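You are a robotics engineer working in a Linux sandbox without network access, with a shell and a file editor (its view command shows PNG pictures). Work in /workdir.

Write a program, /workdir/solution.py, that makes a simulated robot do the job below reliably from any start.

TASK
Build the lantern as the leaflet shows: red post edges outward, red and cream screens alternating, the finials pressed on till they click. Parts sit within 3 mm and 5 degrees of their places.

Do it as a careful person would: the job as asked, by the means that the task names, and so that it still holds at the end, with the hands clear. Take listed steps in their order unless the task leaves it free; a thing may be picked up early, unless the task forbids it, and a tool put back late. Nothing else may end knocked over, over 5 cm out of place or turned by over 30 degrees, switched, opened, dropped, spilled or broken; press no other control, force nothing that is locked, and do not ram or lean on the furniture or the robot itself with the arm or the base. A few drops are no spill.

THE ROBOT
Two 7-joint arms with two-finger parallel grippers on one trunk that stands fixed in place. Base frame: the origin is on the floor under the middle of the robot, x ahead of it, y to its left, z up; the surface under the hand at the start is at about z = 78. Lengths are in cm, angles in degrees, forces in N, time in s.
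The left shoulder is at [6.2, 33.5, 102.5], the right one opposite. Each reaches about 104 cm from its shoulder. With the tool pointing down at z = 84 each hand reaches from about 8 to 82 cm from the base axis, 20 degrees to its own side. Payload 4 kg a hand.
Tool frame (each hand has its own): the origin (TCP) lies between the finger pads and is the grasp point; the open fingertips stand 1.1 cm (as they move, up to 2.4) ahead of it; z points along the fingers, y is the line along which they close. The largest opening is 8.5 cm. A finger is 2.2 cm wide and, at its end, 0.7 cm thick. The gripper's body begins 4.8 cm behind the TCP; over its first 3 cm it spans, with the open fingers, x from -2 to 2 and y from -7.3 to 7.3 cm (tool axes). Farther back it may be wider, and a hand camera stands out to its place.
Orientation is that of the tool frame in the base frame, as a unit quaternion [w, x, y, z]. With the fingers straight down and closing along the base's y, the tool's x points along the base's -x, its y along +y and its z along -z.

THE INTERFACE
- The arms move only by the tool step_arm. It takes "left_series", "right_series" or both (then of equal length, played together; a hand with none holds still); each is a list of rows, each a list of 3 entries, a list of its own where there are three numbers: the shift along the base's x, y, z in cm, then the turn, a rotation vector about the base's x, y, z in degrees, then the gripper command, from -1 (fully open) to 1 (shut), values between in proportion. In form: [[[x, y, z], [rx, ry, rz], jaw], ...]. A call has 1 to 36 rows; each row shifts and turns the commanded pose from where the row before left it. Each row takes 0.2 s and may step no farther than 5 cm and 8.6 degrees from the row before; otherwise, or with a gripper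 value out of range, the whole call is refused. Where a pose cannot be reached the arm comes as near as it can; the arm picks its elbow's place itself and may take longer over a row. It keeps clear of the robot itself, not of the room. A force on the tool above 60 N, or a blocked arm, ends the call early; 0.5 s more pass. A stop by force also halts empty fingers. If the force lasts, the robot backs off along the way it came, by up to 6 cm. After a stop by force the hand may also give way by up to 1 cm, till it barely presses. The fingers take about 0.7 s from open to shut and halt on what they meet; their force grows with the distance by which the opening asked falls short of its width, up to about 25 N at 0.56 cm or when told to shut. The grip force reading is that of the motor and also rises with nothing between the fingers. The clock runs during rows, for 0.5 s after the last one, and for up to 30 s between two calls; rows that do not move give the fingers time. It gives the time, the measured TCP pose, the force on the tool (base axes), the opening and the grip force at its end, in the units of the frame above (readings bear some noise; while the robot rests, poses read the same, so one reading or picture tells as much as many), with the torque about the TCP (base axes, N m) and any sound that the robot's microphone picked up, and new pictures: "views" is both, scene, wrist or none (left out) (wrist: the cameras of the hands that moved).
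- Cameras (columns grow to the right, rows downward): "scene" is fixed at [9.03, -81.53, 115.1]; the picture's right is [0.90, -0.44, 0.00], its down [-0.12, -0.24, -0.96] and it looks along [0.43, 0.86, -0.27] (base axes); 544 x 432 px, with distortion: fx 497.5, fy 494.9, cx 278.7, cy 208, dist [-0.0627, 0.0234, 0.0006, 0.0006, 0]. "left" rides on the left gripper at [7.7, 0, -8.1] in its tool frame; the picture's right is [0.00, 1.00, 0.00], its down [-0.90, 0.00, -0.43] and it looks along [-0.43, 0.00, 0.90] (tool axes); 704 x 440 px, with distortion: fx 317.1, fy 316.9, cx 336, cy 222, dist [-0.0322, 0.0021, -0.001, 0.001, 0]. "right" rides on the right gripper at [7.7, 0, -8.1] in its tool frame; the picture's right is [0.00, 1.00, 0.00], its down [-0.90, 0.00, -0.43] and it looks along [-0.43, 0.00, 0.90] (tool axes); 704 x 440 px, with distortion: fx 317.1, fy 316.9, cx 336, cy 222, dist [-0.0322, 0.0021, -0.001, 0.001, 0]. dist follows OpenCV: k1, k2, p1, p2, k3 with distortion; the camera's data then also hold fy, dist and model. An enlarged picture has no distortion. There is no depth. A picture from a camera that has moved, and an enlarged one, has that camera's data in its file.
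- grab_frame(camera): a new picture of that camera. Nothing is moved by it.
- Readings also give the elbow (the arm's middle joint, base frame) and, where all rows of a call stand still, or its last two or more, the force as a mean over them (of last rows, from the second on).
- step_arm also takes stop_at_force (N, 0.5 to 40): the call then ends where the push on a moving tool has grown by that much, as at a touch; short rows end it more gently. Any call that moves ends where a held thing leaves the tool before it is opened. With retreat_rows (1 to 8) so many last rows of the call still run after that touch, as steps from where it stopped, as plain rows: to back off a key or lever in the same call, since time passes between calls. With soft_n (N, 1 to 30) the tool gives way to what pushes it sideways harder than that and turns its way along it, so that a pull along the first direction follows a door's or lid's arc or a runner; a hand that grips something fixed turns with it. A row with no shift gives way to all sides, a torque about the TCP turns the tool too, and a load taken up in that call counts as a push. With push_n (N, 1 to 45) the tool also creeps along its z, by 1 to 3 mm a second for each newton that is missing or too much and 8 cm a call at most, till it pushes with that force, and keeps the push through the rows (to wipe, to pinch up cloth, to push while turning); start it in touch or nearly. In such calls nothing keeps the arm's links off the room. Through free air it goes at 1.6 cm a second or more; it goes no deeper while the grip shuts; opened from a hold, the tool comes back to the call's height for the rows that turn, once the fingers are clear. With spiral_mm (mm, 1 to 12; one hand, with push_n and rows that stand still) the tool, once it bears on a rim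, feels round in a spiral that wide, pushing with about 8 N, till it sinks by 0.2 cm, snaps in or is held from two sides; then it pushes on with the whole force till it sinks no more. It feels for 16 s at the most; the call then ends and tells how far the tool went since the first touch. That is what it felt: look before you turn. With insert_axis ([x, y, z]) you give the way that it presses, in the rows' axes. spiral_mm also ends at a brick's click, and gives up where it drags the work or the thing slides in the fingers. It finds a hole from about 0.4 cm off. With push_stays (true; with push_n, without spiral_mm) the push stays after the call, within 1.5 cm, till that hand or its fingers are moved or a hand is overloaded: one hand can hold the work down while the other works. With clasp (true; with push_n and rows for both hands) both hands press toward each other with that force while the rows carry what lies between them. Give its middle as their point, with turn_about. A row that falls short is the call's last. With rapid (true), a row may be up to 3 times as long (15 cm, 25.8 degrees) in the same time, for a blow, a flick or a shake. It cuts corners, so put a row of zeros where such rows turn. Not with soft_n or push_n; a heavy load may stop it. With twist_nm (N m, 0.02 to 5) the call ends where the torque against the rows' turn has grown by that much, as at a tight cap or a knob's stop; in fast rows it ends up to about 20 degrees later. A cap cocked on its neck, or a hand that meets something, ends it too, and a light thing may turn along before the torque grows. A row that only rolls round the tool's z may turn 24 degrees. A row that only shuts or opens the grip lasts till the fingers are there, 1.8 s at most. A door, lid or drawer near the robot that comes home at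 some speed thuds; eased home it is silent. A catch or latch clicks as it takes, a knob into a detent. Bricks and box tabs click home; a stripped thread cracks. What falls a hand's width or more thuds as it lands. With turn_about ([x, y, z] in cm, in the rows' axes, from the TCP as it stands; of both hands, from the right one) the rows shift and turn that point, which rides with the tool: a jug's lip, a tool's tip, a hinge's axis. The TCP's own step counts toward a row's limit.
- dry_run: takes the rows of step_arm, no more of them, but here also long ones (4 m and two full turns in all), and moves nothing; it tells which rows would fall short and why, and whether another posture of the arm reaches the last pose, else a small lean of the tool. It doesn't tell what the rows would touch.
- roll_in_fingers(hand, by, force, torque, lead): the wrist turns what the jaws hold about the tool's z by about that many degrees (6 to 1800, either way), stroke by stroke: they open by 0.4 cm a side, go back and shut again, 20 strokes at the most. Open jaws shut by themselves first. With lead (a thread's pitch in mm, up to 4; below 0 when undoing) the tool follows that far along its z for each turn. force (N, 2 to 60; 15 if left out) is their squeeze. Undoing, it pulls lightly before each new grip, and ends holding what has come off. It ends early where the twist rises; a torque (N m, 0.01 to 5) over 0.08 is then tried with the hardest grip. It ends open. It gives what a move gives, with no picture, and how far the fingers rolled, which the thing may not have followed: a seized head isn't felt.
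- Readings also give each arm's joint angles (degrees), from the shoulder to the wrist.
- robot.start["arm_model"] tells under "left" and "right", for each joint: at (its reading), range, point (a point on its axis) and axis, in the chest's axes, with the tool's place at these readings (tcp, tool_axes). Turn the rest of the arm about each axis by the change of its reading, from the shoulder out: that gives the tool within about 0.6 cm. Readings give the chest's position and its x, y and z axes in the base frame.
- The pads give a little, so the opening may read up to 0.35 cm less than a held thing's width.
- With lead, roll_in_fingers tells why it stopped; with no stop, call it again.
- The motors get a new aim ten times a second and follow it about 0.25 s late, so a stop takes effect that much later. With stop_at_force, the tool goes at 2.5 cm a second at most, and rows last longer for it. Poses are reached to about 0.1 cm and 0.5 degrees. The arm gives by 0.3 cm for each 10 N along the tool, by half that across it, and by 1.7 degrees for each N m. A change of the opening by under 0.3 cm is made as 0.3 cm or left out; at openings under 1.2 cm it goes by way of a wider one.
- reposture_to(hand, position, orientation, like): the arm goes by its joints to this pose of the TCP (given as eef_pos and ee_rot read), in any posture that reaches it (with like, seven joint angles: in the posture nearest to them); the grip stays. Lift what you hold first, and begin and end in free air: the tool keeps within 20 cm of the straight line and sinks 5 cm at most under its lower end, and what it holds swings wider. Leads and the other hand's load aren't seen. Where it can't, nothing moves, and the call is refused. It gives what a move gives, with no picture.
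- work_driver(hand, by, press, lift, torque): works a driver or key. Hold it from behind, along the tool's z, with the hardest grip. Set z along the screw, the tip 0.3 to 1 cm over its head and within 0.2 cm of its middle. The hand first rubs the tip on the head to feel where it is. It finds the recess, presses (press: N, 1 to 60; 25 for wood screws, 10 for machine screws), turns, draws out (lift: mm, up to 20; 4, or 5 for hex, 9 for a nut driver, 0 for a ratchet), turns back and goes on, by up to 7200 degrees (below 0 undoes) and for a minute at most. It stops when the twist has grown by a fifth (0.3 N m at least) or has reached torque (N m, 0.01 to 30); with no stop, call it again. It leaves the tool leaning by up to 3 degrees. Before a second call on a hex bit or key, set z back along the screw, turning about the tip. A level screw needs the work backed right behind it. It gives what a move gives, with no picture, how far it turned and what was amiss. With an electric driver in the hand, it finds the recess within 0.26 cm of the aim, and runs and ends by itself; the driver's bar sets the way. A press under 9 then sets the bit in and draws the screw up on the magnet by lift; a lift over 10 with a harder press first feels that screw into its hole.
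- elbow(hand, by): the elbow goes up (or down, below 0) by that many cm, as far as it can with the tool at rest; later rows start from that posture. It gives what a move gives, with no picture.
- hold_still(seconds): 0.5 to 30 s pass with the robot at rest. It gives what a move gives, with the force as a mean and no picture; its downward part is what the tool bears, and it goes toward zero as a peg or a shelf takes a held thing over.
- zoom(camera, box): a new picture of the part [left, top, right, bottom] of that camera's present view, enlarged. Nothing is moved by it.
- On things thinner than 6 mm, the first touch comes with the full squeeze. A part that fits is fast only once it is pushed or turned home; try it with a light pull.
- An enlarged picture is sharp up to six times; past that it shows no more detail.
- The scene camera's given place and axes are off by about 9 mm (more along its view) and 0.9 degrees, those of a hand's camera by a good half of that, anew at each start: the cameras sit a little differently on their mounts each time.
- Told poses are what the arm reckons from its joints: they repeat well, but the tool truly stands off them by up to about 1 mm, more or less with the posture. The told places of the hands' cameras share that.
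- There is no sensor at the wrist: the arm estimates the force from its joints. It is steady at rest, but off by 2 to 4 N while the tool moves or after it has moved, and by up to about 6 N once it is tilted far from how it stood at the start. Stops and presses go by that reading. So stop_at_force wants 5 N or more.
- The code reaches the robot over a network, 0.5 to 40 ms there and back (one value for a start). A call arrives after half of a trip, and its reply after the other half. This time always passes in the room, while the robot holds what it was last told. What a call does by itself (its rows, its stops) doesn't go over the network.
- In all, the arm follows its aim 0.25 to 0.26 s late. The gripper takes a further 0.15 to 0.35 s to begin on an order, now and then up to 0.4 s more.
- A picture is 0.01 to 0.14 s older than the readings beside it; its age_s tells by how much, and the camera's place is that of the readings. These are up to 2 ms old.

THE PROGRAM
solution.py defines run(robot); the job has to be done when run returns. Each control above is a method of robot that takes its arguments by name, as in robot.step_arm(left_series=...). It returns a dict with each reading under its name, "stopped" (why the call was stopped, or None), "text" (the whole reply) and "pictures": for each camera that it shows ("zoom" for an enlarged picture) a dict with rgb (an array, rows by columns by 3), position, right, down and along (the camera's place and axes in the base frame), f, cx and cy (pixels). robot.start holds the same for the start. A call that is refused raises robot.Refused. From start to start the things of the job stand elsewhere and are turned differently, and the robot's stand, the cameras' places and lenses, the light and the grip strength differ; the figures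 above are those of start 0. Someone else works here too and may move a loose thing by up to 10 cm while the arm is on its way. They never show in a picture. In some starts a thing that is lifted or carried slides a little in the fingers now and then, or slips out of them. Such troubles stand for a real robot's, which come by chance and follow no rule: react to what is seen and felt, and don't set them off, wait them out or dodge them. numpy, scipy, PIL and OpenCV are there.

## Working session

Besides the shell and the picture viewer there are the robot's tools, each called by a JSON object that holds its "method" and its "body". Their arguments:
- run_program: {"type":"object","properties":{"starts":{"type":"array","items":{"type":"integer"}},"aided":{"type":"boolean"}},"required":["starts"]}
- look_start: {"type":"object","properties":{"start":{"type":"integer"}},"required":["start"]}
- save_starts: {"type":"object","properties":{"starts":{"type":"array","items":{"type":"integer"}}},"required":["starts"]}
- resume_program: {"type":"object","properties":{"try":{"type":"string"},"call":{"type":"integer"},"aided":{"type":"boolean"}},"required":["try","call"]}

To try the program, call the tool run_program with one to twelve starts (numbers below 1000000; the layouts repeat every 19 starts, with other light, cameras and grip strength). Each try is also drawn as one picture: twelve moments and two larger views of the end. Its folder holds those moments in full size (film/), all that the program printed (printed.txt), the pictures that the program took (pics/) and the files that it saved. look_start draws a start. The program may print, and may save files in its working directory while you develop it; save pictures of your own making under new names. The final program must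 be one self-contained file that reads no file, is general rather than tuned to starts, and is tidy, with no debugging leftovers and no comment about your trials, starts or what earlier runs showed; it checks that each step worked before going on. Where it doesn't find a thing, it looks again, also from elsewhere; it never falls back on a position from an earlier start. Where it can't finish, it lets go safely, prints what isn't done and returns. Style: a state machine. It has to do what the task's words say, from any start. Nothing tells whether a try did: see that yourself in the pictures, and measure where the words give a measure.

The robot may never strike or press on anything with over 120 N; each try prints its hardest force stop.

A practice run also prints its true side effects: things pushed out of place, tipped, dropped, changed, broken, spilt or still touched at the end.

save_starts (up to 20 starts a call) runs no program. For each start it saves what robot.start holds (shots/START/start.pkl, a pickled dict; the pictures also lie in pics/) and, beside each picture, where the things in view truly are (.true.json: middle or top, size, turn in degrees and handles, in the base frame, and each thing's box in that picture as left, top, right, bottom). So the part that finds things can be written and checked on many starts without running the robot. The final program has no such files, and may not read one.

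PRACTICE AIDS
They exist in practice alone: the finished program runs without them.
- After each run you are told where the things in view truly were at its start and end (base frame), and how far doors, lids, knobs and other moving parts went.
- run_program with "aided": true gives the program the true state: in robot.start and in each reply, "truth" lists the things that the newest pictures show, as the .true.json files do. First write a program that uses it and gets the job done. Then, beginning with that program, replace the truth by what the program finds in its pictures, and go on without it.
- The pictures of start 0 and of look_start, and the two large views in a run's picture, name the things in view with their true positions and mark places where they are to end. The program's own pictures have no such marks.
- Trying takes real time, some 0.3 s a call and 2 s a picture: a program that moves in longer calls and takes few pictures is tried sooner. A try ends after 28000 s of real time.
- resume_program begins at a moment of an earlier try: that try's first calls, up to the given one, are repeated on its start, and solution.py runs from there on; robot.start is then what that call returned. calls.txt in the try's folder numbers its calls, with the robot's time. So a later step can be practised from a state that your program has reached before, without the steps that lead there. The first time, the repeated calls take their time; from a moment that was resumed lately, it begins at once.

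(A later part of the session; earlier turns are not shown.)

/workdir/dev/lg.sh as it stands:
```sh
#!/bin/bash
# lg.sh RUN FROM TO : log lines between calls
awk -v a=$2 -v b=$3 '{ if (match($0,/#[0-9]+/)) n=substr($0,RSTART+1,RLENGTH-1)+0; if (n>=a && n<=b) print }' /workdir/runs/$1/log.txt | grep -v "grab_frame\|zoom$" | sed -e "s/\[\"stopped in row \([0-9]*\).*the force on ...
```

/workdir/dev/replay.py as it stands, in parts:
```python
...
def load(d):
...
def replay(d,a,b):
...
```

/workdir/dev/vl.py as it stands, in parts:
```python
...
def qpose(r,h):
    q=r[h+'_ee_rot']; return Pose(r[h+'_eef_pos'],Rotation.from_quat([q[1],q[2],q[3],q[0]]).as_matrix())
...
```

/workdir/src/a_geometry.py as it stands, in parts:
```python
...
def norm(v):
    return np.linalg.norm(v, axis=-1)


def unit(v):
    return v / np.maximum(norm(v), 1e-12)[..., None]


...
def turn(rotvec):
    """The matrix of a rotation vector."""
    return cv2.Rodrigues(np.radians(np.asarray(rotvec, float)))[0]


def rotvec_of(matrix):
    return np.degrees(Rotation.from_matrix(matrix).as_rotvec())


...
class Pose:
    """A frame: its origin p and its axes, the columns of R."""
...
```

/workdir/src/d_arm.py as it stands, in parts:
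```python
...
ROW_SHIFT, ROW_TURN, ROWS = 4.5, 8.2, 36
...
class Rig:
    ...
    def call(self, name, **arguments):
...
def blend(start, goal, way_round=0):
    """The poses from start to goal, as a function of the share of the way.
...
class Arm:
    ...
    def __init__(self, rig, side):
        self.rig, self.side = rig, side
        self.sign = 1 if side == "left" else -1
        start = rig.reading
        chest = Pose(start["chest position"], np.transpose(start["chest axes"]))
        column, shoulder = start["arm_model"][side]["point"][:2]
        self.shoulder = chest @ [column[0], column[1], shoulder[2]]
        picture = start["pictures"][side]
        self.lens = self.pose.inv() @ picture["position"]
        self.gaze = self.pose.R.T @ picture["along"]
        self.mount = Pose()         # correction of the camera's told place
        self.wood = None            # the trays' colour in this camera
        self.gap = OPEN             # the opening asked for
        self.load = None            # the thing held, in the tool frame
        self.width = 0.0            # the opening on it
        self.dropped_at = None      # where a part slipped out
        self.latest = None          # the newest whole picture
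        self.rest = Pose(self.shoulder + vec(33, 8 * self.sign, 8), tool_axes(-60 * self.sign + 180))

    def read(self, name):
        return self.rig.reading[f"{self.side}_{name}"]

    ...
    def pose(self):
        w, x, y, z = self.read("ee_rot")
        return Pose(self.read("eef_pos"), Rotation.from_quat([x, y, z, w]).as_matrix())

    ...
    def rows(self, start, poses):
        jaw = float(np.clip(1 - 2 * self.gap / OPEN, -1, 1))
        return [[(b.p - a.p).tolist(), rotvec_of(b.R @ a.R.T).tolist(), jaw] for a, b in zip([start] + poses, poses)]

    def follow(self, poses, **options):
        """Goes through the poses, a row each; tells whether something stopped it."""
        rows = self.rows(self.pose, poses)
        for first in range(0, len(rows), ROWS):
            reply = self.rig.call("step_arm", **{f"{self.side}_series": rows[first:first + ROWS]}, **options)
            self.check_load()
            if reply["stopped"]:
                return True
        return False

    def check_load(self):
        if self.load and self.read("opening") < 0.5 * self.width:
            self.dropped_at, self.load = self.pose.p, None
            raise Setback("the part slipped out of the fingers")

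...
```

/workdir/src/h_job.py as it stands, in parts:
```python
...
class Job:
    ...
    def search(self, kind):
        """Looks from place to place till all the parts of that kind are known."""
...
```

View /tmp/a.png

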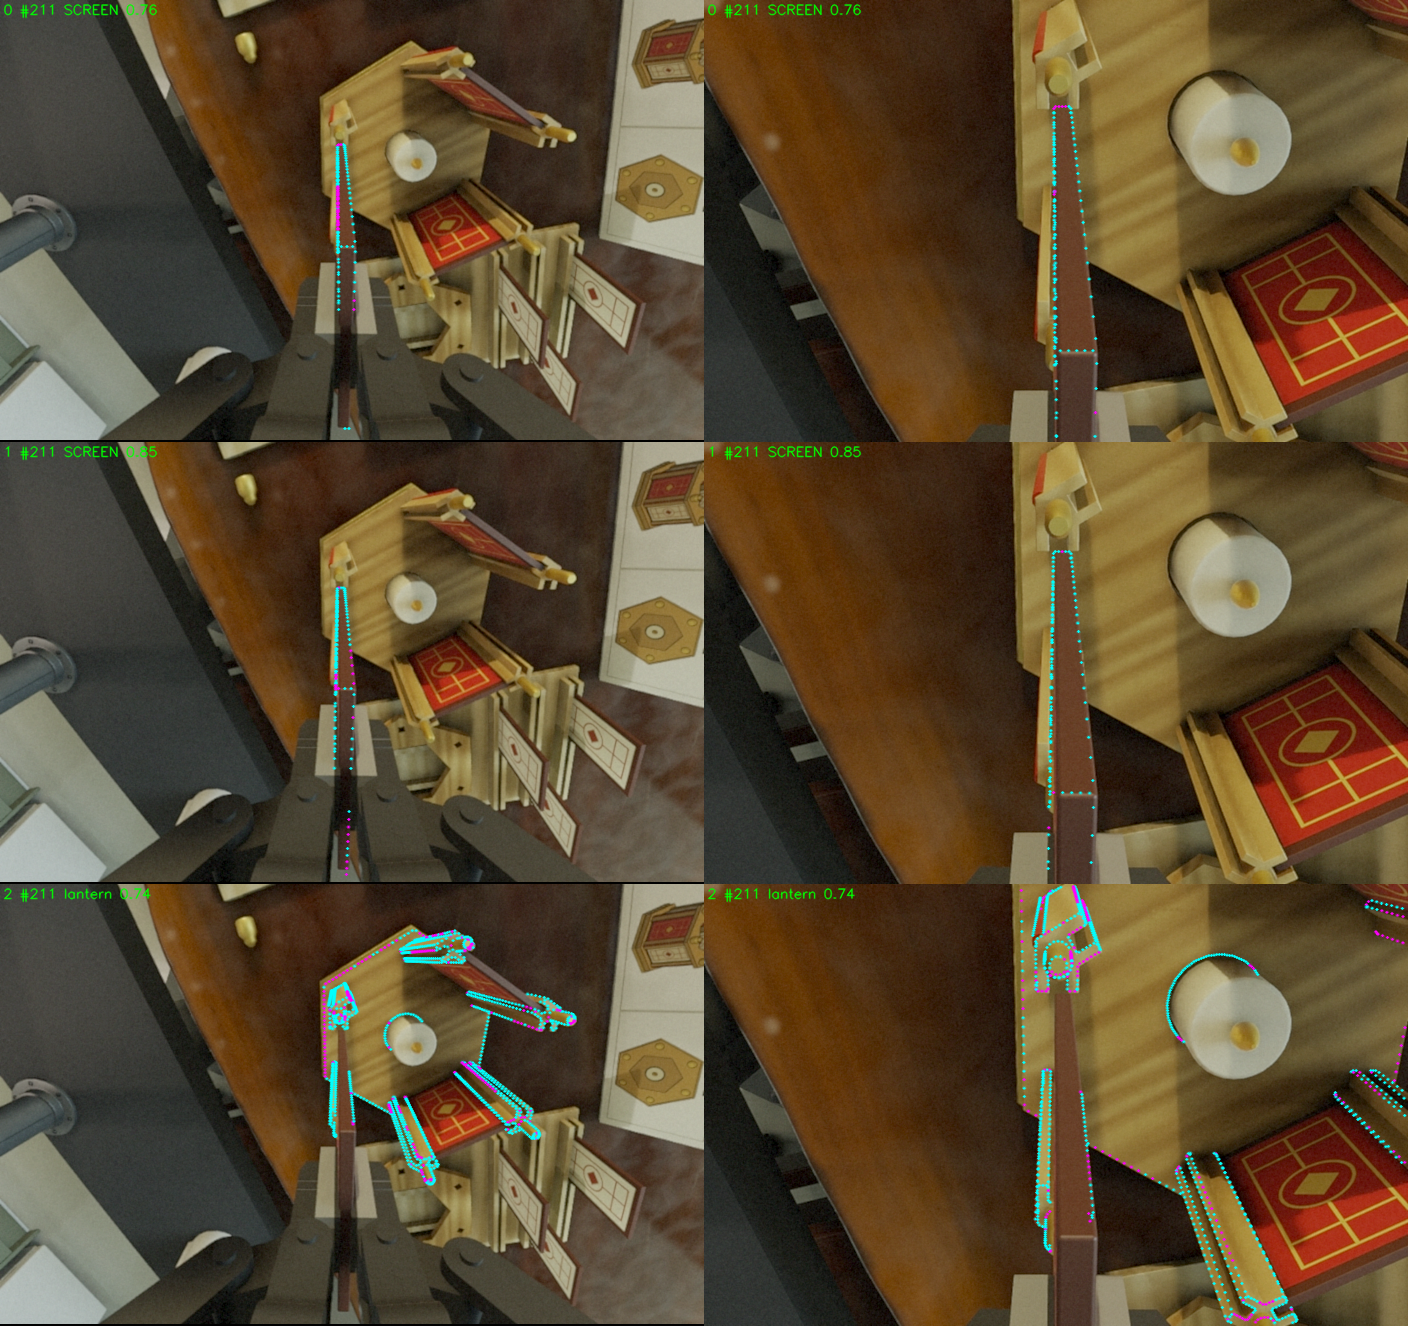

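```bash
cd /workdir; f(){ sed -n $2 runs/$1/log.txt | grep -v "grab_frame\|zoom$" | sed -e "s/\[\"stopped in row \([0-9]*\).*the force on the tool changed.*/STOP\1/" -e "s/{'stop_at_force': \([0-9.]*\)}/f\1/" -e 's/array//g' -e 's/np\.//g' | cut -c1-210; }; f 011_start2 563,600p; echo ....; f 011_start2 676,790p; echo; dev/lg.sh 011_start1 58 80
```

```text
== NEXT #377 t599 real903 finial@180 
== CHOOSE #377 t599 real903 finial@60 
== TAKE #377 t599 real903 finial@60 FINIAL [34.53 17.26 79.7 ] az-26 ln89.9 ERR[  1.14  22.52 -15.4 ] tyaw-92.0 ttilt0 tool [35.99 16.55 81.59] fingers [-0.31  0.15 -0.94] cost 0.4 direct False
  #379 t604 step l 15  [38.16, 15.57, 88.12] F [0.8, 0.7, -1.1] o 2.79 
      confirm [0.82] FINIAL [34.66 17.49 79.69] az-26 ln89.6 ERR[  1.27  22.74 -15.4 ] tyaw-92.0 ttilt0 moved [ 0.13  0.23 -0.01]
  #382 t605 step l 6  [36.88, 16.34, 84.27] F [0.8, 0.4, 2.0] o 2.79 
  #383 t608 step l 7 f8.0 [36.17, 16.79, 81.56] F [1.5, 1.4, 1.4] o 2.79 
  #384 t609 step l 1  [36.17, 16.8, 81.56] F [1.5, 1.3, 1.4] o 0.0 
  #385 t610 step l 1  [36.17, 16.8, 81.56] F [1.4, 1.5, 1.4] o 2.68 
  #386 t611 step l 3  [36.96, 16.34, 84.22] F [-0.7, 0.1, -1.3] o 2.68 
!! SETBACK the fingers did not get the finial
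== RECOVER #386 t611 real916 finial@60 
== NEXT #386 t611 real916 finial@60 
== CHOOSE #386 t611 real916 finial@60 
== TAKE #386 t611 real916 finial@60 FINIAL [34.66 17.49 79.69] az-26 ln89.6 ERR[  1.27  22.74 -15.4 ] tyaw-92.0 ttilt0 tool [36.38 16.64 81.59] fingers [-0.3   0.15 -0.94] cost 0.7 direct True
  #388 t620 step l 34  [38.52, 15.68, 88.16] F [2.0, 0.3, -0.5] o 2.68 
      confirm [0.03] None
!! SETBACK the finial is not where it was
== RECOVER #390 t620 real924 finial@60 
== NEXT #390 t620 real924 finial@60 
== CHOOSE #390 t620 real924 finial@60 
  #392 t622 step l 7  [37.67, 15.45, 104.4] F [2.3, -0.6, -1.2] o 2.68 
      identify [0.38, 0.76, 0.39, 0.39] FINIAL [40.76 19.58 79.7 ] az-22 ln90.1 ERR[  7.4   24.91 -15.4 ] tyaw-92.0 ttilt0
== TAKE #394 t622 real931 finial@60 FINIAL [40.76 19.58 79.7 ] az-22 ln90.1 ERR[  7.4   24.91 -15.4 ] tyaw-92.0 ttilt0 tool [42.9  18.71 81.59] fingers [-0.46  0.19 -0.87] cost 0.3 direct True
  #396 t626 step l 9  [46.13, 17.41, 87.58] F [0.7, -0.6, 0.1] o 2.68 
      confirm [0.8] FINIAL [40.7  19.64 79.71] az-22 ln90.1 ERR[  7.34  24.97 -15.39] tyaw-92.0 ttilt0 moved [-0.06  0.06  0.01]
  #399 t628 step l 6  [44.15, 18.21, 84.09] F [1.6, -0.3, -0.2] o 2.68 
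  #400 t631 step l 7 f8.0 [42.85, 18.81, 81.58] F [1.0, -1.3, 0.3] o 2.68 
  #401 t632 step l 1  [42.86, 18.81, 81.59] F [1.0, -1.2, 0.5] o 1.72 
  #402 t634 step l 6 f25 [42.87, 18.76, 84.64] F [-0.8, -0.6, -2.9] o 1.72 
....
  #452 t703 step l 13 f22 [42.11, 5.74, 98.63] F [0.0, -0.5, 0.5] o 0.0 ['heard: snap', "stopped in row 13 (left hand): the force on the tool changed by as much as was asked; the commanded pose now lies on the 
  #453 t704 step l 3  [41.88, 5.77, 101.0] F [1.1, -0.3, -3.2] o 0.0 
== NEXT #453 t704 real1059 finial@60 
== PRESS #453 t704 real1059 finial@120 
  #455 t706 step l 5  [34.91, 2.0, 103.53] F [3.2, -0.3, -1.1] o 0.0 
      refit_base [0.61] (True, 'BASE [41.62 -2.18 80.7 ] az27 ln0.0 ERR[0.02 0.02 0.05] tyaw87.0 ttilt0')
      is_seated [0.71] ('finial', True_)
  #457 t707 step l 4  [34.82, 2.15, 99.56] F [1.1, -0.3, -1.0] o 0.0 
  #458 t710 step l 13 f22 [35.05, 2.0, 98.6] F [2.4, 0.5, 1.0] o 0.0 ['heard: snap', "stopped in row 13 (left hand): the force on the tool changed by as much as was asked; the commanded pose now lies on the row
  #459 t711 step l 3  [34.78, 2.3, 101.06] F [1.5, 1.6, -0.2] o 0.0 
== NEXT #459 t711 real1072 finial@120 
== PRESS #459 t711 real1072 finial@180 
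  #461 t713 step l 5  [34.58, -5.95, 103.51] F [0.3, 1.4, -0.6] o 0.0 
      refit_base [0.57] (True, 'BASE [41.5  -2.24 80.7 ] az27 ln0.0 ERR[-0.1  -0.04  0.05] tyaw87.0 ttilt0')
      is_seated [0.76] ('finial', True_)
  #463 t715 step l 4  [34.35, -5.79, 99.49] F [0.8, 0.0, -0.4] o 0.0 
  #464 t718 step l 13 f22 [34.52, -6.11, 98.74] F [1.0, 0.2, 1.0] o 0.0 STOP13
  #465 t720 step l 9 f36 [34.39, -5.97, 98.6] F [0.8, 0.3, 26.7] o 0.0 ['heard: snap']
  #466 t721 step l 3  [34.23, -5.61, 99.36] F [1.9, -0.4, -1.4] o 0.0 
!! SETBACK the left hand fell short
== RECOVER #466 t721 real1091 finial@180 
== NEXT #466 t721 real1091 finial@180 
== PRESS #466 t721 real1091 finial@-120 
  #468 t723 step l 5  [41.04, -10.18, 103.53] F [1.0, 0.2, 0.3] o 0.0 
      refit_base [0.55] (True, 'BASE [41.44 -2.23 80.7 ] az27 ln0.0 ERR[-0.16 -0.03  0.05] tyaw87.0 ttilt0')
      is_seated [0.76] ('finial', True_)
  #470 t724 step l 4  [41.02, -10.23, 99.61] F [1.2, 0.9, 0.4] o 0.0 
  #471 t728 step l 13 f22 [41.11, -10.42, 98.6] F [1.2, -0.4, 1.5] o 0.0 ['heard: snap', "stopped in row 13 (left hand): the force on the tool changed by as much as was asked; the commanded pose now lies on the
  #472 t729 step l 3  [41.04, -10.06, 101.01] F [0.5, 0.3, 0.4] o 0.0 
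== NEXT #472 t729 real1103 finial@-120 
== PRESS #472 t729 real1103 finial@-60 
  #474 t730 step l 5  [48.25, -6.56, 103.54] F [0.2, 0.7, 0.5] o 0.0 
      refit_base [0.64] (True, 'BASE [41.48 -2.28 80.7 ] az27 ln0.0 ERR[-0.12 -0.08  0.05] tyaw87.0 ttilt0')
      is_seated [0.63] ('finial', True_)
  #476 t732 step l 4  [48.15, -6.59, 99.54] F [0.7, 0.6, -1.1] o 0.0 
  #477 t736 step l 13 f22 [48.33, -6.7, 98.61] F [0.7, -0.8, 1.0] o 0.0 ['heard: snap', "stopped in row 13 (left hand): the force on the tool changed by as much as was asked; the commanded pose now lies on the 
  #478 t737 step l 3  [48.16, -6.39, 100.99] F [0.5, 0.1, -0.1] o 0.0 
== NEXT #478 t737 real1116 finial@-60 
== INSPECT #478 t737 real1116  
  #480 t743 step l 29  [31.25, -5.13, 110.81] F [0.5, -0.4, -0.3] o 0.0 
  #483 t747 step l 18  [43.63, -4.21, 113.04] F [0.4, -0.6, -1.2] o 0.0 
  #486 t752 step l 18  [44.05, 7.96, 110.74] F [0.8, -0.7, -1.1] o 0.0 
      refit_base [0.68] (True, 'BASE [41.65 -2.26 80.7 ] az27 ln0.0 ERR[ 0.05 -0.06  0.05] tyaw87.0 ttilt0')
      is_seated [0.79] ('candle', True_)
      is_seated [0.59] ('post', True_)
      is_seated [0.75] ('post', True_)
      is_seated [0.72] ('post', True_)
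      is_seated [0.65] ('post', True_)
      is_seated [0.56] ('post', True_)
      is_seated [0.41] ('post', True_)
      is_seated [0.51] ('red screen', True_)
      is_seated [0.56] ('red screen', True_)
      is_seated [0.27] ('red screen', False)
      is_seated [0.75] ('cream screen', True_)
      is_seated [0.75] ('cream screen', True_)
      is_seated [0.59] ('cream screen', True_)
      is_seated [0.88] ('ring', True_)
      is_seated [0.72] ('finial', True_)
      is_seated [0.64] ('finial', True_)
      is_seated [0.54] ('finial', True_)
      is_seated [0.65] ('finial', True_)
      is_seated [0.74] ('finial', True_)
      is_seated [0.73] ('finial', True_)
== FINISH #487 t752 real1135  
  #489 t758 step l 11  [39.01, 40.96, 110.54] F [0.3, -1.4, -1.3] o 0.0 

  #58 t85 step l 36  [38.75, 37.73, 107.52] F [0.8, 2.0, -1.5] o 3.96 
  #59 t87 step l 7  [38.88, 41.13, 110.59] F [1.5, -0.8, -0.7] o 3.96 
  #61 t90 step r 12  [52.75, -8.05, 90.09] F [0.4, -0.4, -0.4] o 0.0 
      refit_base [0.96] (True, 'BASE [52.59 -8.03 80.7 ] az-2 ln0.0 ERR[0.09 0.17 0.05] tyaw178.0 ttilt0')
  #63 t92 step r 4  [52.63, -8.04, 84.18] F [1.3, 0.6, -1.2] o 0.0 
  #64 t94 step r 7 f8.0 [52.59, -8.07, 82.04] F [0.0, 0.6, 0.2] o 0.0 
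  #65 t98 step r 15 f30 [49.29, -4.58, 82.53] F [7.4, -9.3, 6.4] o 0.0 
  #66 t99 step r 2  [49.31, -4.6, 82.52] F [1.2, -2.9, 6.5] o 0.0 
  #67 t100 step r 5  [49.12, -4.54, 92.04] F [-0.3, 0.8, -1.7] o 0.0 
      spot_base [0.88] (True, 'BASE [50.31 -5.24 80.7 ] az-1 ln0.0 ERR[0.01 0.16 0.05] tyaw179.0 ttilt0')
      refit_base [0.91] (True, 'BASE [50.33 -5.21 80.7 ] az-1 ln0.0 ERR[0.03 0.19 0.05] tyaw179.0 ttilt0')
== SHIFT #68 t100 real143 candle@0 
  #70 t102 step r 5  [50.33, -5.19, 90.03] F [-0.1, -0.2, -1.3] o 0.0 
      refit_base [0.9] (True, 'BASE [50.31 -5.23 80.7 ] az-1 ln0.0 ERR[0.01 0.17 0.05] tyaw179.0 ttilt0')
  #72 t104 step r 4  [50.27, -5.25, 84.13] F [-0.1, -0.2, -0.4] o 0.0 
  #73 t106 step r 7 f8.0 [50.34, -5.22, 82.03] F [0.0, 0.6, -0.5] o 0.0 
  #74 t109 step r 12 f30 [49.14, -4.12, 82.33] F [5.1, -5.6, 1.6] o 0.0 
  #75 t110 step r 2  [49.34, -4.27, 82.0] F [0.0, -1.1, 0.8] o 0.0 
  #76 t111 step r 5  [49.3, -4.25, 92.08] F [-0.3, 1.2, -1.9] o 0.0 
      spot_base [0.92] (True, 'BASE [49.81 -4.7  80.7 ] az-1 ln0.0 ERR[0.01 0.1  0.05] tyaw179.0 ttilt0')
      refit_base [0.94] (True, 'BASE [49.83 -4.68 80.7 ] az-1 ln0.0 ERR[0.03 0.12 0.05] tyaw179.0 ttilt0')
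== CARRY #77 t111 real166 candle@0 
  #79 t115 step r 13  [38.97, -40.97, 110.47] F [1.1, 0.0, -1.0] o 0.0 
```

```bash
cd /workdir; cat > /tmp/t9.py <<'E'
import sys; sys.argv=['x']
exec(open('/workdir/dev/replay.py').read())
allv=[]
for run in ('011_start2','011_start5','011_start0'):
    start,calls,states=load(run); aim={h:qpose(start,h) for h in ('left','right')}; last={h:np.zeros(3) for h in aim}; prevlag={h:np.zeros(3) for h in aim}
    for n in sorted(calls):
        name,a,r=calls[n]
        if name=='reposture_to': aim[a['hand']]=qpose(r,a['hand'])
        if name!='step_arm': continue
        h='left' if 'left_series' in a else 'right'; m=qpose(r,h); P=aim[h]; rows=a[h+'_series']
        k=len(rows)
        if r['stopped']: k=int(re.search(r'stopped in row (\d+)',r['text'])[1])
        for i,(s,w,j) in enumerate(rows[:k]):
            s=np.array(s)
            if r['stopped'] and i==k-1: s=unit(s)*((m.p-P.p)@unit(s))
            P=Pose(P.p+s,turn(w)@P.R)
        if 'push_n' in a: P=m
        aim[h]=P; lag=P.p-m.p; F=np.array(r[h+'_wrist_force'])
        moved=norm(np.sum([x[0] for x in rows],0))>.3
        if moved and norm(F)<5: allv.append((lag,prevlag[h],'stop_at_force' in a,rotvec_of(P.R@m.R.T)))
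        if run=='011_start2' and (140<n<160 or 453<n<475): print(n,h[0],k,'F' if 'stop_at_force' in a else ' ','S' if r['stopped'] else ' ',m.p,'lag',lag,rotvec_of(P.R@m.R.T),F)
        prevlag[h]=lag
L=np.array([a[0] for a in allv]);Pv=np.array([a[1] for a in allv]);f=np.array([a[2] for a in allv]);W=np.array([a[3] for a in allv])
for nm,s in (('plain',~f),('feel',f)):
    print(nm,s.sum(),'mean',L[s].mean(0),'rms lag',np.sqrt((L[s]**2).mean(0)),'rms diff',np.sqrt(((L[s]-Pv[s])**2).mean(0)),'p95',np.percentile(abs(L[s]),95,0),np.percentile(abs(L[s]-Pv[s]),95,0),'rot',np.sqrt((W[s]**2).mean(0)))
E
python3 /tmp/t9.py
```

```text
141 l 2     [34.45 -5.55 93.83] lag [-0.13  0.27 -0.02] [ 0.79  0.12 -0.97] [ 0.9  0.6 -1.6]
144 l 5     [34.34 -5.14 93.43] lag [-0.18  0.24 -0.06] [ 0.36  0.21 -0.74] [1.4 0.5 0.8]
145 l 11 F S [34.25 -5.09 92.05] lag [-0.09  0.19  0.  ] [ 0.65  0.19 -0.59] [ 1.   0.1 -1.2]
146 l 6 F   [34.28 -5.12 90.9 ] lag [-0.12  0.22 -0.01] [ 0.57  0.1  -0.98] [0.3 1.  0.9]
147 l 1     [34.28 -5.12 90.9 ] lag [-0.12  0.22 -0.01] [ 0.57  0.1  -0.98] [0.3 1.2 1.1]
148 l 4     [33.99 -4.54 97.84] lag [-0.15  0.22  0.02] [ 0.73  0.14 -0.98] [ 0.3 -0.9 -2. ]
151 l 17     [54.97 25.33 98.33] lag [-0.16  0.16  0.03] [-0.15  0.47 -0.8 ] [1.5 0.4 1. ]
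154 l 4     [54.93 25.16 97.35] lag [-0.2   0.25  0.02] [ 0.03  0.33 -1.06] [ 0.2 -0.8  0.7]
155 l 11 F   [54.87 25.36 91.34] lag [-0.15  0.15  0.02] [-0.02  0.65 -0.74] [ 0.5  0.8 -0.6]
156 l 1     [54.88 25.33 91.34] lag [-0.16  0.18  0.02] [-0.02  0.65 -0.74] [ 0.5  0.4 -0.4]
157 l 5 F   [54.86 25.33 93.9 ] lag [-0.14  0.18  0.06] [-0.02  0.65 -0.74] [ 0.6 -0.2 -1.3]
159 l 31     [41.91  5.8  94.13] lag [-0.11  0.15  0.04] [-0.01 -0.54 -0.68] [-0.4 -1.3 -2.5]
455 l 5     [ 34.91   2.   103.53] lag [-0.14  0.19  0.08] [ 0.06  0.9  -0.48] [ 3.2 -0.3 -1.1]
457 l 4     [34.82  2.15 99.56] lag [-0.07  0.19  0.08] [0.17 0.94 0.08] [ 1.1 -0.3 -1. ]
458 l 13 F S [35.05  2.   98.6 ] lag [-0.27  0.33 -0.01] [0.35 1.39 0.08] [2.4 0.5 1. ]
459 l 3     [ 34.78   2.3  101.06] lag [-0.16  0.17 -0.01] [ 0.39  1.29 -0.43] [ 1.5  1.6 -0.2]
461 l 5     [ 34.58  -5.95 103.51] lag [-0.23  0.27  0.04] [0.24 1.09 0.02] [ 0.3  1.4 -0.6]
463 l 4     [34.35 -5.79 99.49] lag [-0.2   0.17  0.11] [0.18 0.94 0.01] [ 0.8  0.  -0.4]
464 l 13 F S [34.52 -6.11 98.74] lag [-0.36  0.46 -0.02] [ 0.3   1.24 -0.09] [1.  0.2 1. ]
465 l 9 F   [34.39 -5.97 98.6 ] lag [-0.37  0.54 -1.56] [ 1.21  1.73 -0.21] [ 0.8  0.3 26.7]
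466 l 3     [34.23 -5.61 99.36] lag [-0.22  0.26  0.13] [ 0.24  1.09 -0.18] [ 1.9 -0.4 -1.4]
468 l 5     [ 41.04 -10.18 103.53] lag [-0.17  0.21  0.16] [ 0.36  0.77 -0.33] [1.  0.2 0.3]
470 l 4     [ 41.02 -10.23  99.61] lag [-0.12  0.21  0.11] [ 0.28  0.98 -0.22] [1.2 0.9 0.4]
471 l 13 F S [ 41.11 -10.42  98.6 ] lag [-0.19  0.4  -0.  ] [ 0.72  1.42 -0.27] [ 1.2 -0.4  1.5]
472 l 3     [ 41.04 -10.06 101.01] lag [-0.16  0.24  0.05] [ 0.17  0.94 -0.31] [0.5 0.3 0.4]
474 l 5     [ 48.25  -6.56 103.54] lag [-0.24  0.25  0.06] [ 0.05  0.64 -0.45] [0.2 0.7 0.5]
plain 405 mean [ 0.11 -0.07 -0.01] rms lag [0.25 0.23 0.11] rms diff [0.06 0.06 0.19] p95 [0.53 0.69 0.36] [0.11 0.1  0.14] rot [0.28 0.29 0.3 ]
feel 178 mean [ 0.12 -0.02 -0.03] rms lag [0.25 0.18 0.12] rms diff [0.05 0.07 0.11] p95 [0.51 0.29 0.4 ] [0.11 0.13 0.12] rot [0.26 0.33 0.31]
```

```bash
cd /workdir; sed -i "s/run=='011_start2' and (140<n<160 or 453<n<475)/run=='011_start2' and h=='left' and n<128/" /tmp/t9.py; python3 /tmp/t9.py | cut -c1-130
```

```text
7 l 6     [ 42.99  20.4  111.15] lag [-0.01  0.05  0.  ] [-0.   -0.25 -0.15] [-0.8 -1.7 -1.8]
10 l 8     [ 38.98  41.06 110.46] lag [ 0.02 -0.02  0.03] [ 0.27 -0.11 -0.16] [-0.8 -2.5 -0.4]
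26 l 8     [ 39.34  21.06 103.44] lag [0.   0.02 0.  ] [ 0.17 -0.1  -0.28] [ 0.7 -0.2 -1.5]
29 l 14     [ 49.37  19.21 103.48] lag [ 0.02  0.05 -0.07] [-0.26 -0.03 -0.18] [-1.2 -0.1 -1.5]
32 l 14     [ 51.24  29.37 103.35] lag [ 0.05 -0.02 -0.  ] [0.15 0.14 0.16] [ 0.7 -0.9 -2.2]
35 l 14     [ 41.27  31.2  103.46] lag [-0.01 -0.03 -0.05] [-0.09 -0.01  0.17] [-0.7  0.  -0.8]
38 l 6     [ 38.01  22.34 104.33] lag [ 0.03 -0.02 -0.  ] [-0.16  0.09 -0.1 ] [0.8 2.6 0.6]
48 l 36     [42.4  16.83 90.69] lag [ 0.    0.11 -0.04] [0.06 0.13 0.03] [-0.1 -0.4  0.6]
51 l 4     [42.49 17.1  89.7 ] lag [ 0.03  0.07 -0.07] [ 0.14 -0.16  0.19] [-0.1 -0.2  0.5]
52 l 11 F   [42.58 17.09 83.64] lag [-0.02  0.04 -0.04] [-0.   -0.04 -0.07] [-0.1  0.3  0.4]
53 l 1     [42.59 17.05 83.66] lag [-0.03  0.08 -0.06] [-0.   -0.04 -0.07] [0.  0.3 0.5]
54 l 6 F   [42.61 17.09 86.66] lag [-0.05  0.04 -0.06] [ 0.   -0.04 -0.22] [-0.4  0.8 -2.5]
56 l 13     [41.94 -2.17 87.03] lag [-0.01  0.04 -0.04] [-0.06  0.06 -0.06] [ 1.9 -0.6 -1.1]
59 l 4     [41.79 -2.25 86.09] lag [-0.09  0.09 -0.02] [-0.07  0.07 -0.06] [-0.4 -0.1 -0.5]
60 l 13 F S [41.77 -2.24 84.07] lag [-0.07  0.08  0.  ] [-0.08  0.08 -0.06] [-0.8 -0.3  0.3]
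61 l 1     [41.77 -2.24 84.07] lag [-0.07  0.08  0.  ] [-0.08  0.08 -0.06] [-0.6 -0.4  0. ]
62 l 4     [41.75 -2.25 91.08] lag [-0.06  0.08 -0.01] [-0.03  0.23 -0.06] [ 1.2 -1.4 -1.5]
65 l 23     [48.07 18.22 98.3 ] lag [-0.07  0.1   0.02] [0.01 0.04 0.1 ] [ 0.4 -0.9 -0.7]
68 l 4     [47.91 18.27 97.38] lag [-0.06  0.05 -0.03] [0.27 0.11 0.26] [ 0.5 -0.5  0.7]
69 l 11 F   [47.9  18.18 91.31] lag [-0.02  0.09  0.  ] [ 0.2  -0.16  0.08] [ 0.9 -1.6 -0.5]
70 l 1     [47.9  18.18 91.33] lag [-0.02  0.09 -0.02] [ 0.19 -0.04  0.08] [ 0.9 -1.6 -0.3]
71 l 5 F   [47.9  18.18 93.97] lag [-0.02  0.09 -0.06] [ 0.19 -0.04  0.08] [ 0.3 -0.6 -3. ]
73 l 16     [48.45 -6.52 94.03] lag [-0.08  0.08  0.02] [0.09 0.24 0.26] [0.8 0.7 0.8]
76 l 4     [48.19 -6.64 93.54] lag [-0.07  0.08  0.04] [ 0.07 -0.09  0.11] [-0.7  0.   0.1]
77 l 13 F S [48.17 -6.66 91.62] lag [-0.05  0.1   0.  ] [-0.17 -0.01 -0.15] [1.6 0.1 0.1]
78 l 1     [48.17 -6.66 91.62] lag [-0.05  0.1   0.  ] [-0.17 -0.01 -0.15] [1.6 0.1 0. ]
79 l 4     [48.16 -6.69 98.63] lag [-0.04  0.12 -0.01] [-0.07  0.04 -0.15] [-0.7 -0.9 -0.6]
82 l 12     [47.97 25.23 98.34] lag [-0.01  0.09 -0.02] [ 0.18  0.37 -0.22] [0.6 0.  1.4]
85 l 4     [47.95 25.31 97.25] lag [-0.03  0.04  0.06] [-0.02 -0.15 -0.25] [-0.3 -0.5  1.3]
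86 l 10 F   [47.92 25.19 91.4 ] lag [-0.   0.1 -0. ] [ 0.   -0.11  0.18] [ 0.5 -0.1 -1.9]
87 l 1     [48.01 25.24 91.44] lag [-0.09  0.05 -0.04] [ 0.   -0.11  0.18] [ 0.4 -0.1  0.4]
88 l 5 F   [47.93 25.26 94.02] lag [-0.01  0.03 -0.02] [ 0.12 -0.11  0.18] [ 0.  -0.8 -2.8]
90 l 21     [ 41.3  -10.24  94.2 ] lag [-0.06  0.12 -0.  ] [-0.11  0.35  0.16] [ 0.3 -0.4 -0.4]
93 l 4     [ 41.19 -10.09  93.61] lag [-0.03  0.11  0.03] [-0.28  0.17 -0.07] [ 1.1 -0.8  1.5]
94 l 13 F   [ 41.22 -10.11  91.73] lag [-0.06  0.13 -0.56] [-0.22  0.11 -0.18] [ 0.9 -0.8  6.9]
95 l 1     [ 41.23 -10.11  91.72] lag [-0.07  0.13 -0.55] [-0.34 -0.   -0.29] [ 1.1 -0.6 -0.9]
96 l 4     [ 41.15 -10.13  98.16] lag [0.04 0.11 0.01] [-0.22  0.11 -0.18] [ 0.5  0.  -0.8]
99 l 19     [47.95 32.16 98.35] lag [ 0.02  0.1  -0.01] [ 0.21 -0.03  0.15] [ 1.5  0.  -0.6]
102 l 4     [47.97 32.27 97.37] lag [-0.01  0.07 -0.04] [-0.22  0.    0.13] [-0.3 -0.6 -0.6]
103 l 11 F   [47.93 32.21 91.27] lag [-0.01  0.09  0.03] [-0.08  0.15  0.12] [ 1.7  0.1 -0.2]
104 l 1     [47.93 32.21 91.27] lag [-0.01  0.09  0.03] [-0.08  0.15  0.12] [ 1.6 -0.1 -0.2]
105 l 5 F   [47.91 32.25 93.93] lag [ 0.01  0.05 -0.03] [-0.08  0.15  0.12] [ 0.6  0.  -2.4]
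107 l 23     [48.52  1.39 93.98] lag [0.04 0.08 0.03] [0.02 0.06 0.14] [0.2 0.7 0.8]
110 l 4     [48.74  1.26 93.53] lag [ 0.04  0.07 -0.  ] [-0.14  0.06 -0.17] [-0.3  0.  -0.9]
111 l 13 F S [48.73  1.26 91.58] lag [0.05 0.07 0.  ] [-0.3   0.07 -0.01] [ 0.7 -0.5  0.2]
112 l 1     [48.73  1.26 91.57] lag [0.05 0.07 0.01] [-0.36 -0.03 -0.01] [ 0.8 -0.7 -0.1]
113 l 4     [48.69  1.24 98.66] lag [ 0.08  0.1  -0.08] [-0.3   0.07 -0.01] [-0.7 -0.6 -2.1]
116 l 19     [55.03 18.28 98.22] lag [0.07 0.12 0.02] [-0.12  0.15 -0.04] [ 0.6 -1.5 -0.2]
119 l 4     [54.92 18.2  97.32] lag [0.06 0.13 0.04] [0.18 0.13 0.03] [ 0.6 -0.5  0.8]
120 l 10 F   [54.91 18.24 91.29] lag [0.09 0.1  0.08] [-0.09 -0.24  0.1 ] [ 0.6 -0.2  0. ]
121 l 1     [54.94 18.21 91.41] lag [ 0.06  0.13 -0.04] [-0.09 -0.12  0.1 ] [ 0.6 -0.4  0.8]
122 l 5 F   [54.93 18.17 94.08] lag [ 0.07  0.17 -0.11] [-0.09 -0.12  0.1 ] [ 0.6 -0.9 -2. ]
124 l 19     [34.69 -5.86 94.06] lag [0.03 0.11 0.02] [ 0.08 -0.25 -0.17] [ 0.2 -0.8  0.2]
127 l 4     [34.37 -5.54 93.4 ] lag [0.07 0.14 0.02] [0.19 0.02 0.04] [ 0.9 -1.5  0.3]
plain 405 mean [ 0.11 -0.07 -0.01] rms lag [0.25 0.23 0.11] rms diff [0.06 0.06 0.19] p95 [0.53 0.69 0.36] [0.11 0.1  0.14] rot [0
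feel 178 mean [ 0.12 -0.02 -0.03] rms lag [0.25 0.18 0.12] rms diff [0.05 0.07 0.11] p95 [0.51 0.29 0.4 ] [0.11 0.13 0.12] rot [0.
```

```bash
cd /workdir; python3 - <<'E'
s=open('src/d_arm.py').read()
s=s.replace("""        self.mount = Pose()         # correction of the camera's told place
""","""        self.aim = self.pose        # the pose asked for
        self.mount = Pose()         # correction of the camera's told place
""")
s=s.replace("""        rows = self.rows(self.pose, poses)
        for first in range(0, len(rows), ROWS):
            reply = self.rig.call("step_arm", **{f"{self.side}_series": rows[first:first + ROWS]}, **options)
            self.check_load()
            if reply["stopped"]:
                return True
        return False
""","""        for first in range(0, len(poses), ROWS):
            batch = poses[first:first + ROWS]
            reply = self.rig.call("step_arm", **{f"{self.side}_series": self.rows(self.aim, batch)}, **options)
            held_off = norm(batch[-1].p - self.pose.p) > 0.3 and norm(self.read("wrist_force")) > 4
            share = 0 if reply["stopped"] or "push_n" in options else 1 if held_off else 0.6
            self.aim = blend(self.pose, batch[-1])[0](share)
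            self.check_load()
            if reply["stopped"]:
                return True
        return False
""")
open('src/d_arm.py','w').write(s)
E
grep -n "stopped\|fall short\|fell short" runs/011_start*/log.txt | grep -v "changed by as much\|force on the tool changed" | cut -c1-250 | head
```

```text
runs/011_start2/log.txt:237:  #164 t254 step l 1 {'push_n': 12, 'spiral_mm': 3} [42.15, 5.41, 91.61] F [1.0, 0.9, 1.7] o 1.72 ['the left tool went since the first touch: [-0.09, -0.24, -1.4]', 'stopped in row 1 (left hand): it sank and bears again, o
runs/011_start2/log.txt:697:!! SETBACK the left hand fell short
runs/011_start5/log.txt:658:!! SETBACK the left hand fell short
runs/011_start5/log.txt:669:!! SETBACK the left hand fell short
runs/011_start5/log.txt:709:!! SETBACK the left hand fell short
runs/011_start5/log.txt:720:!! SETBACK the left hand fell short
```

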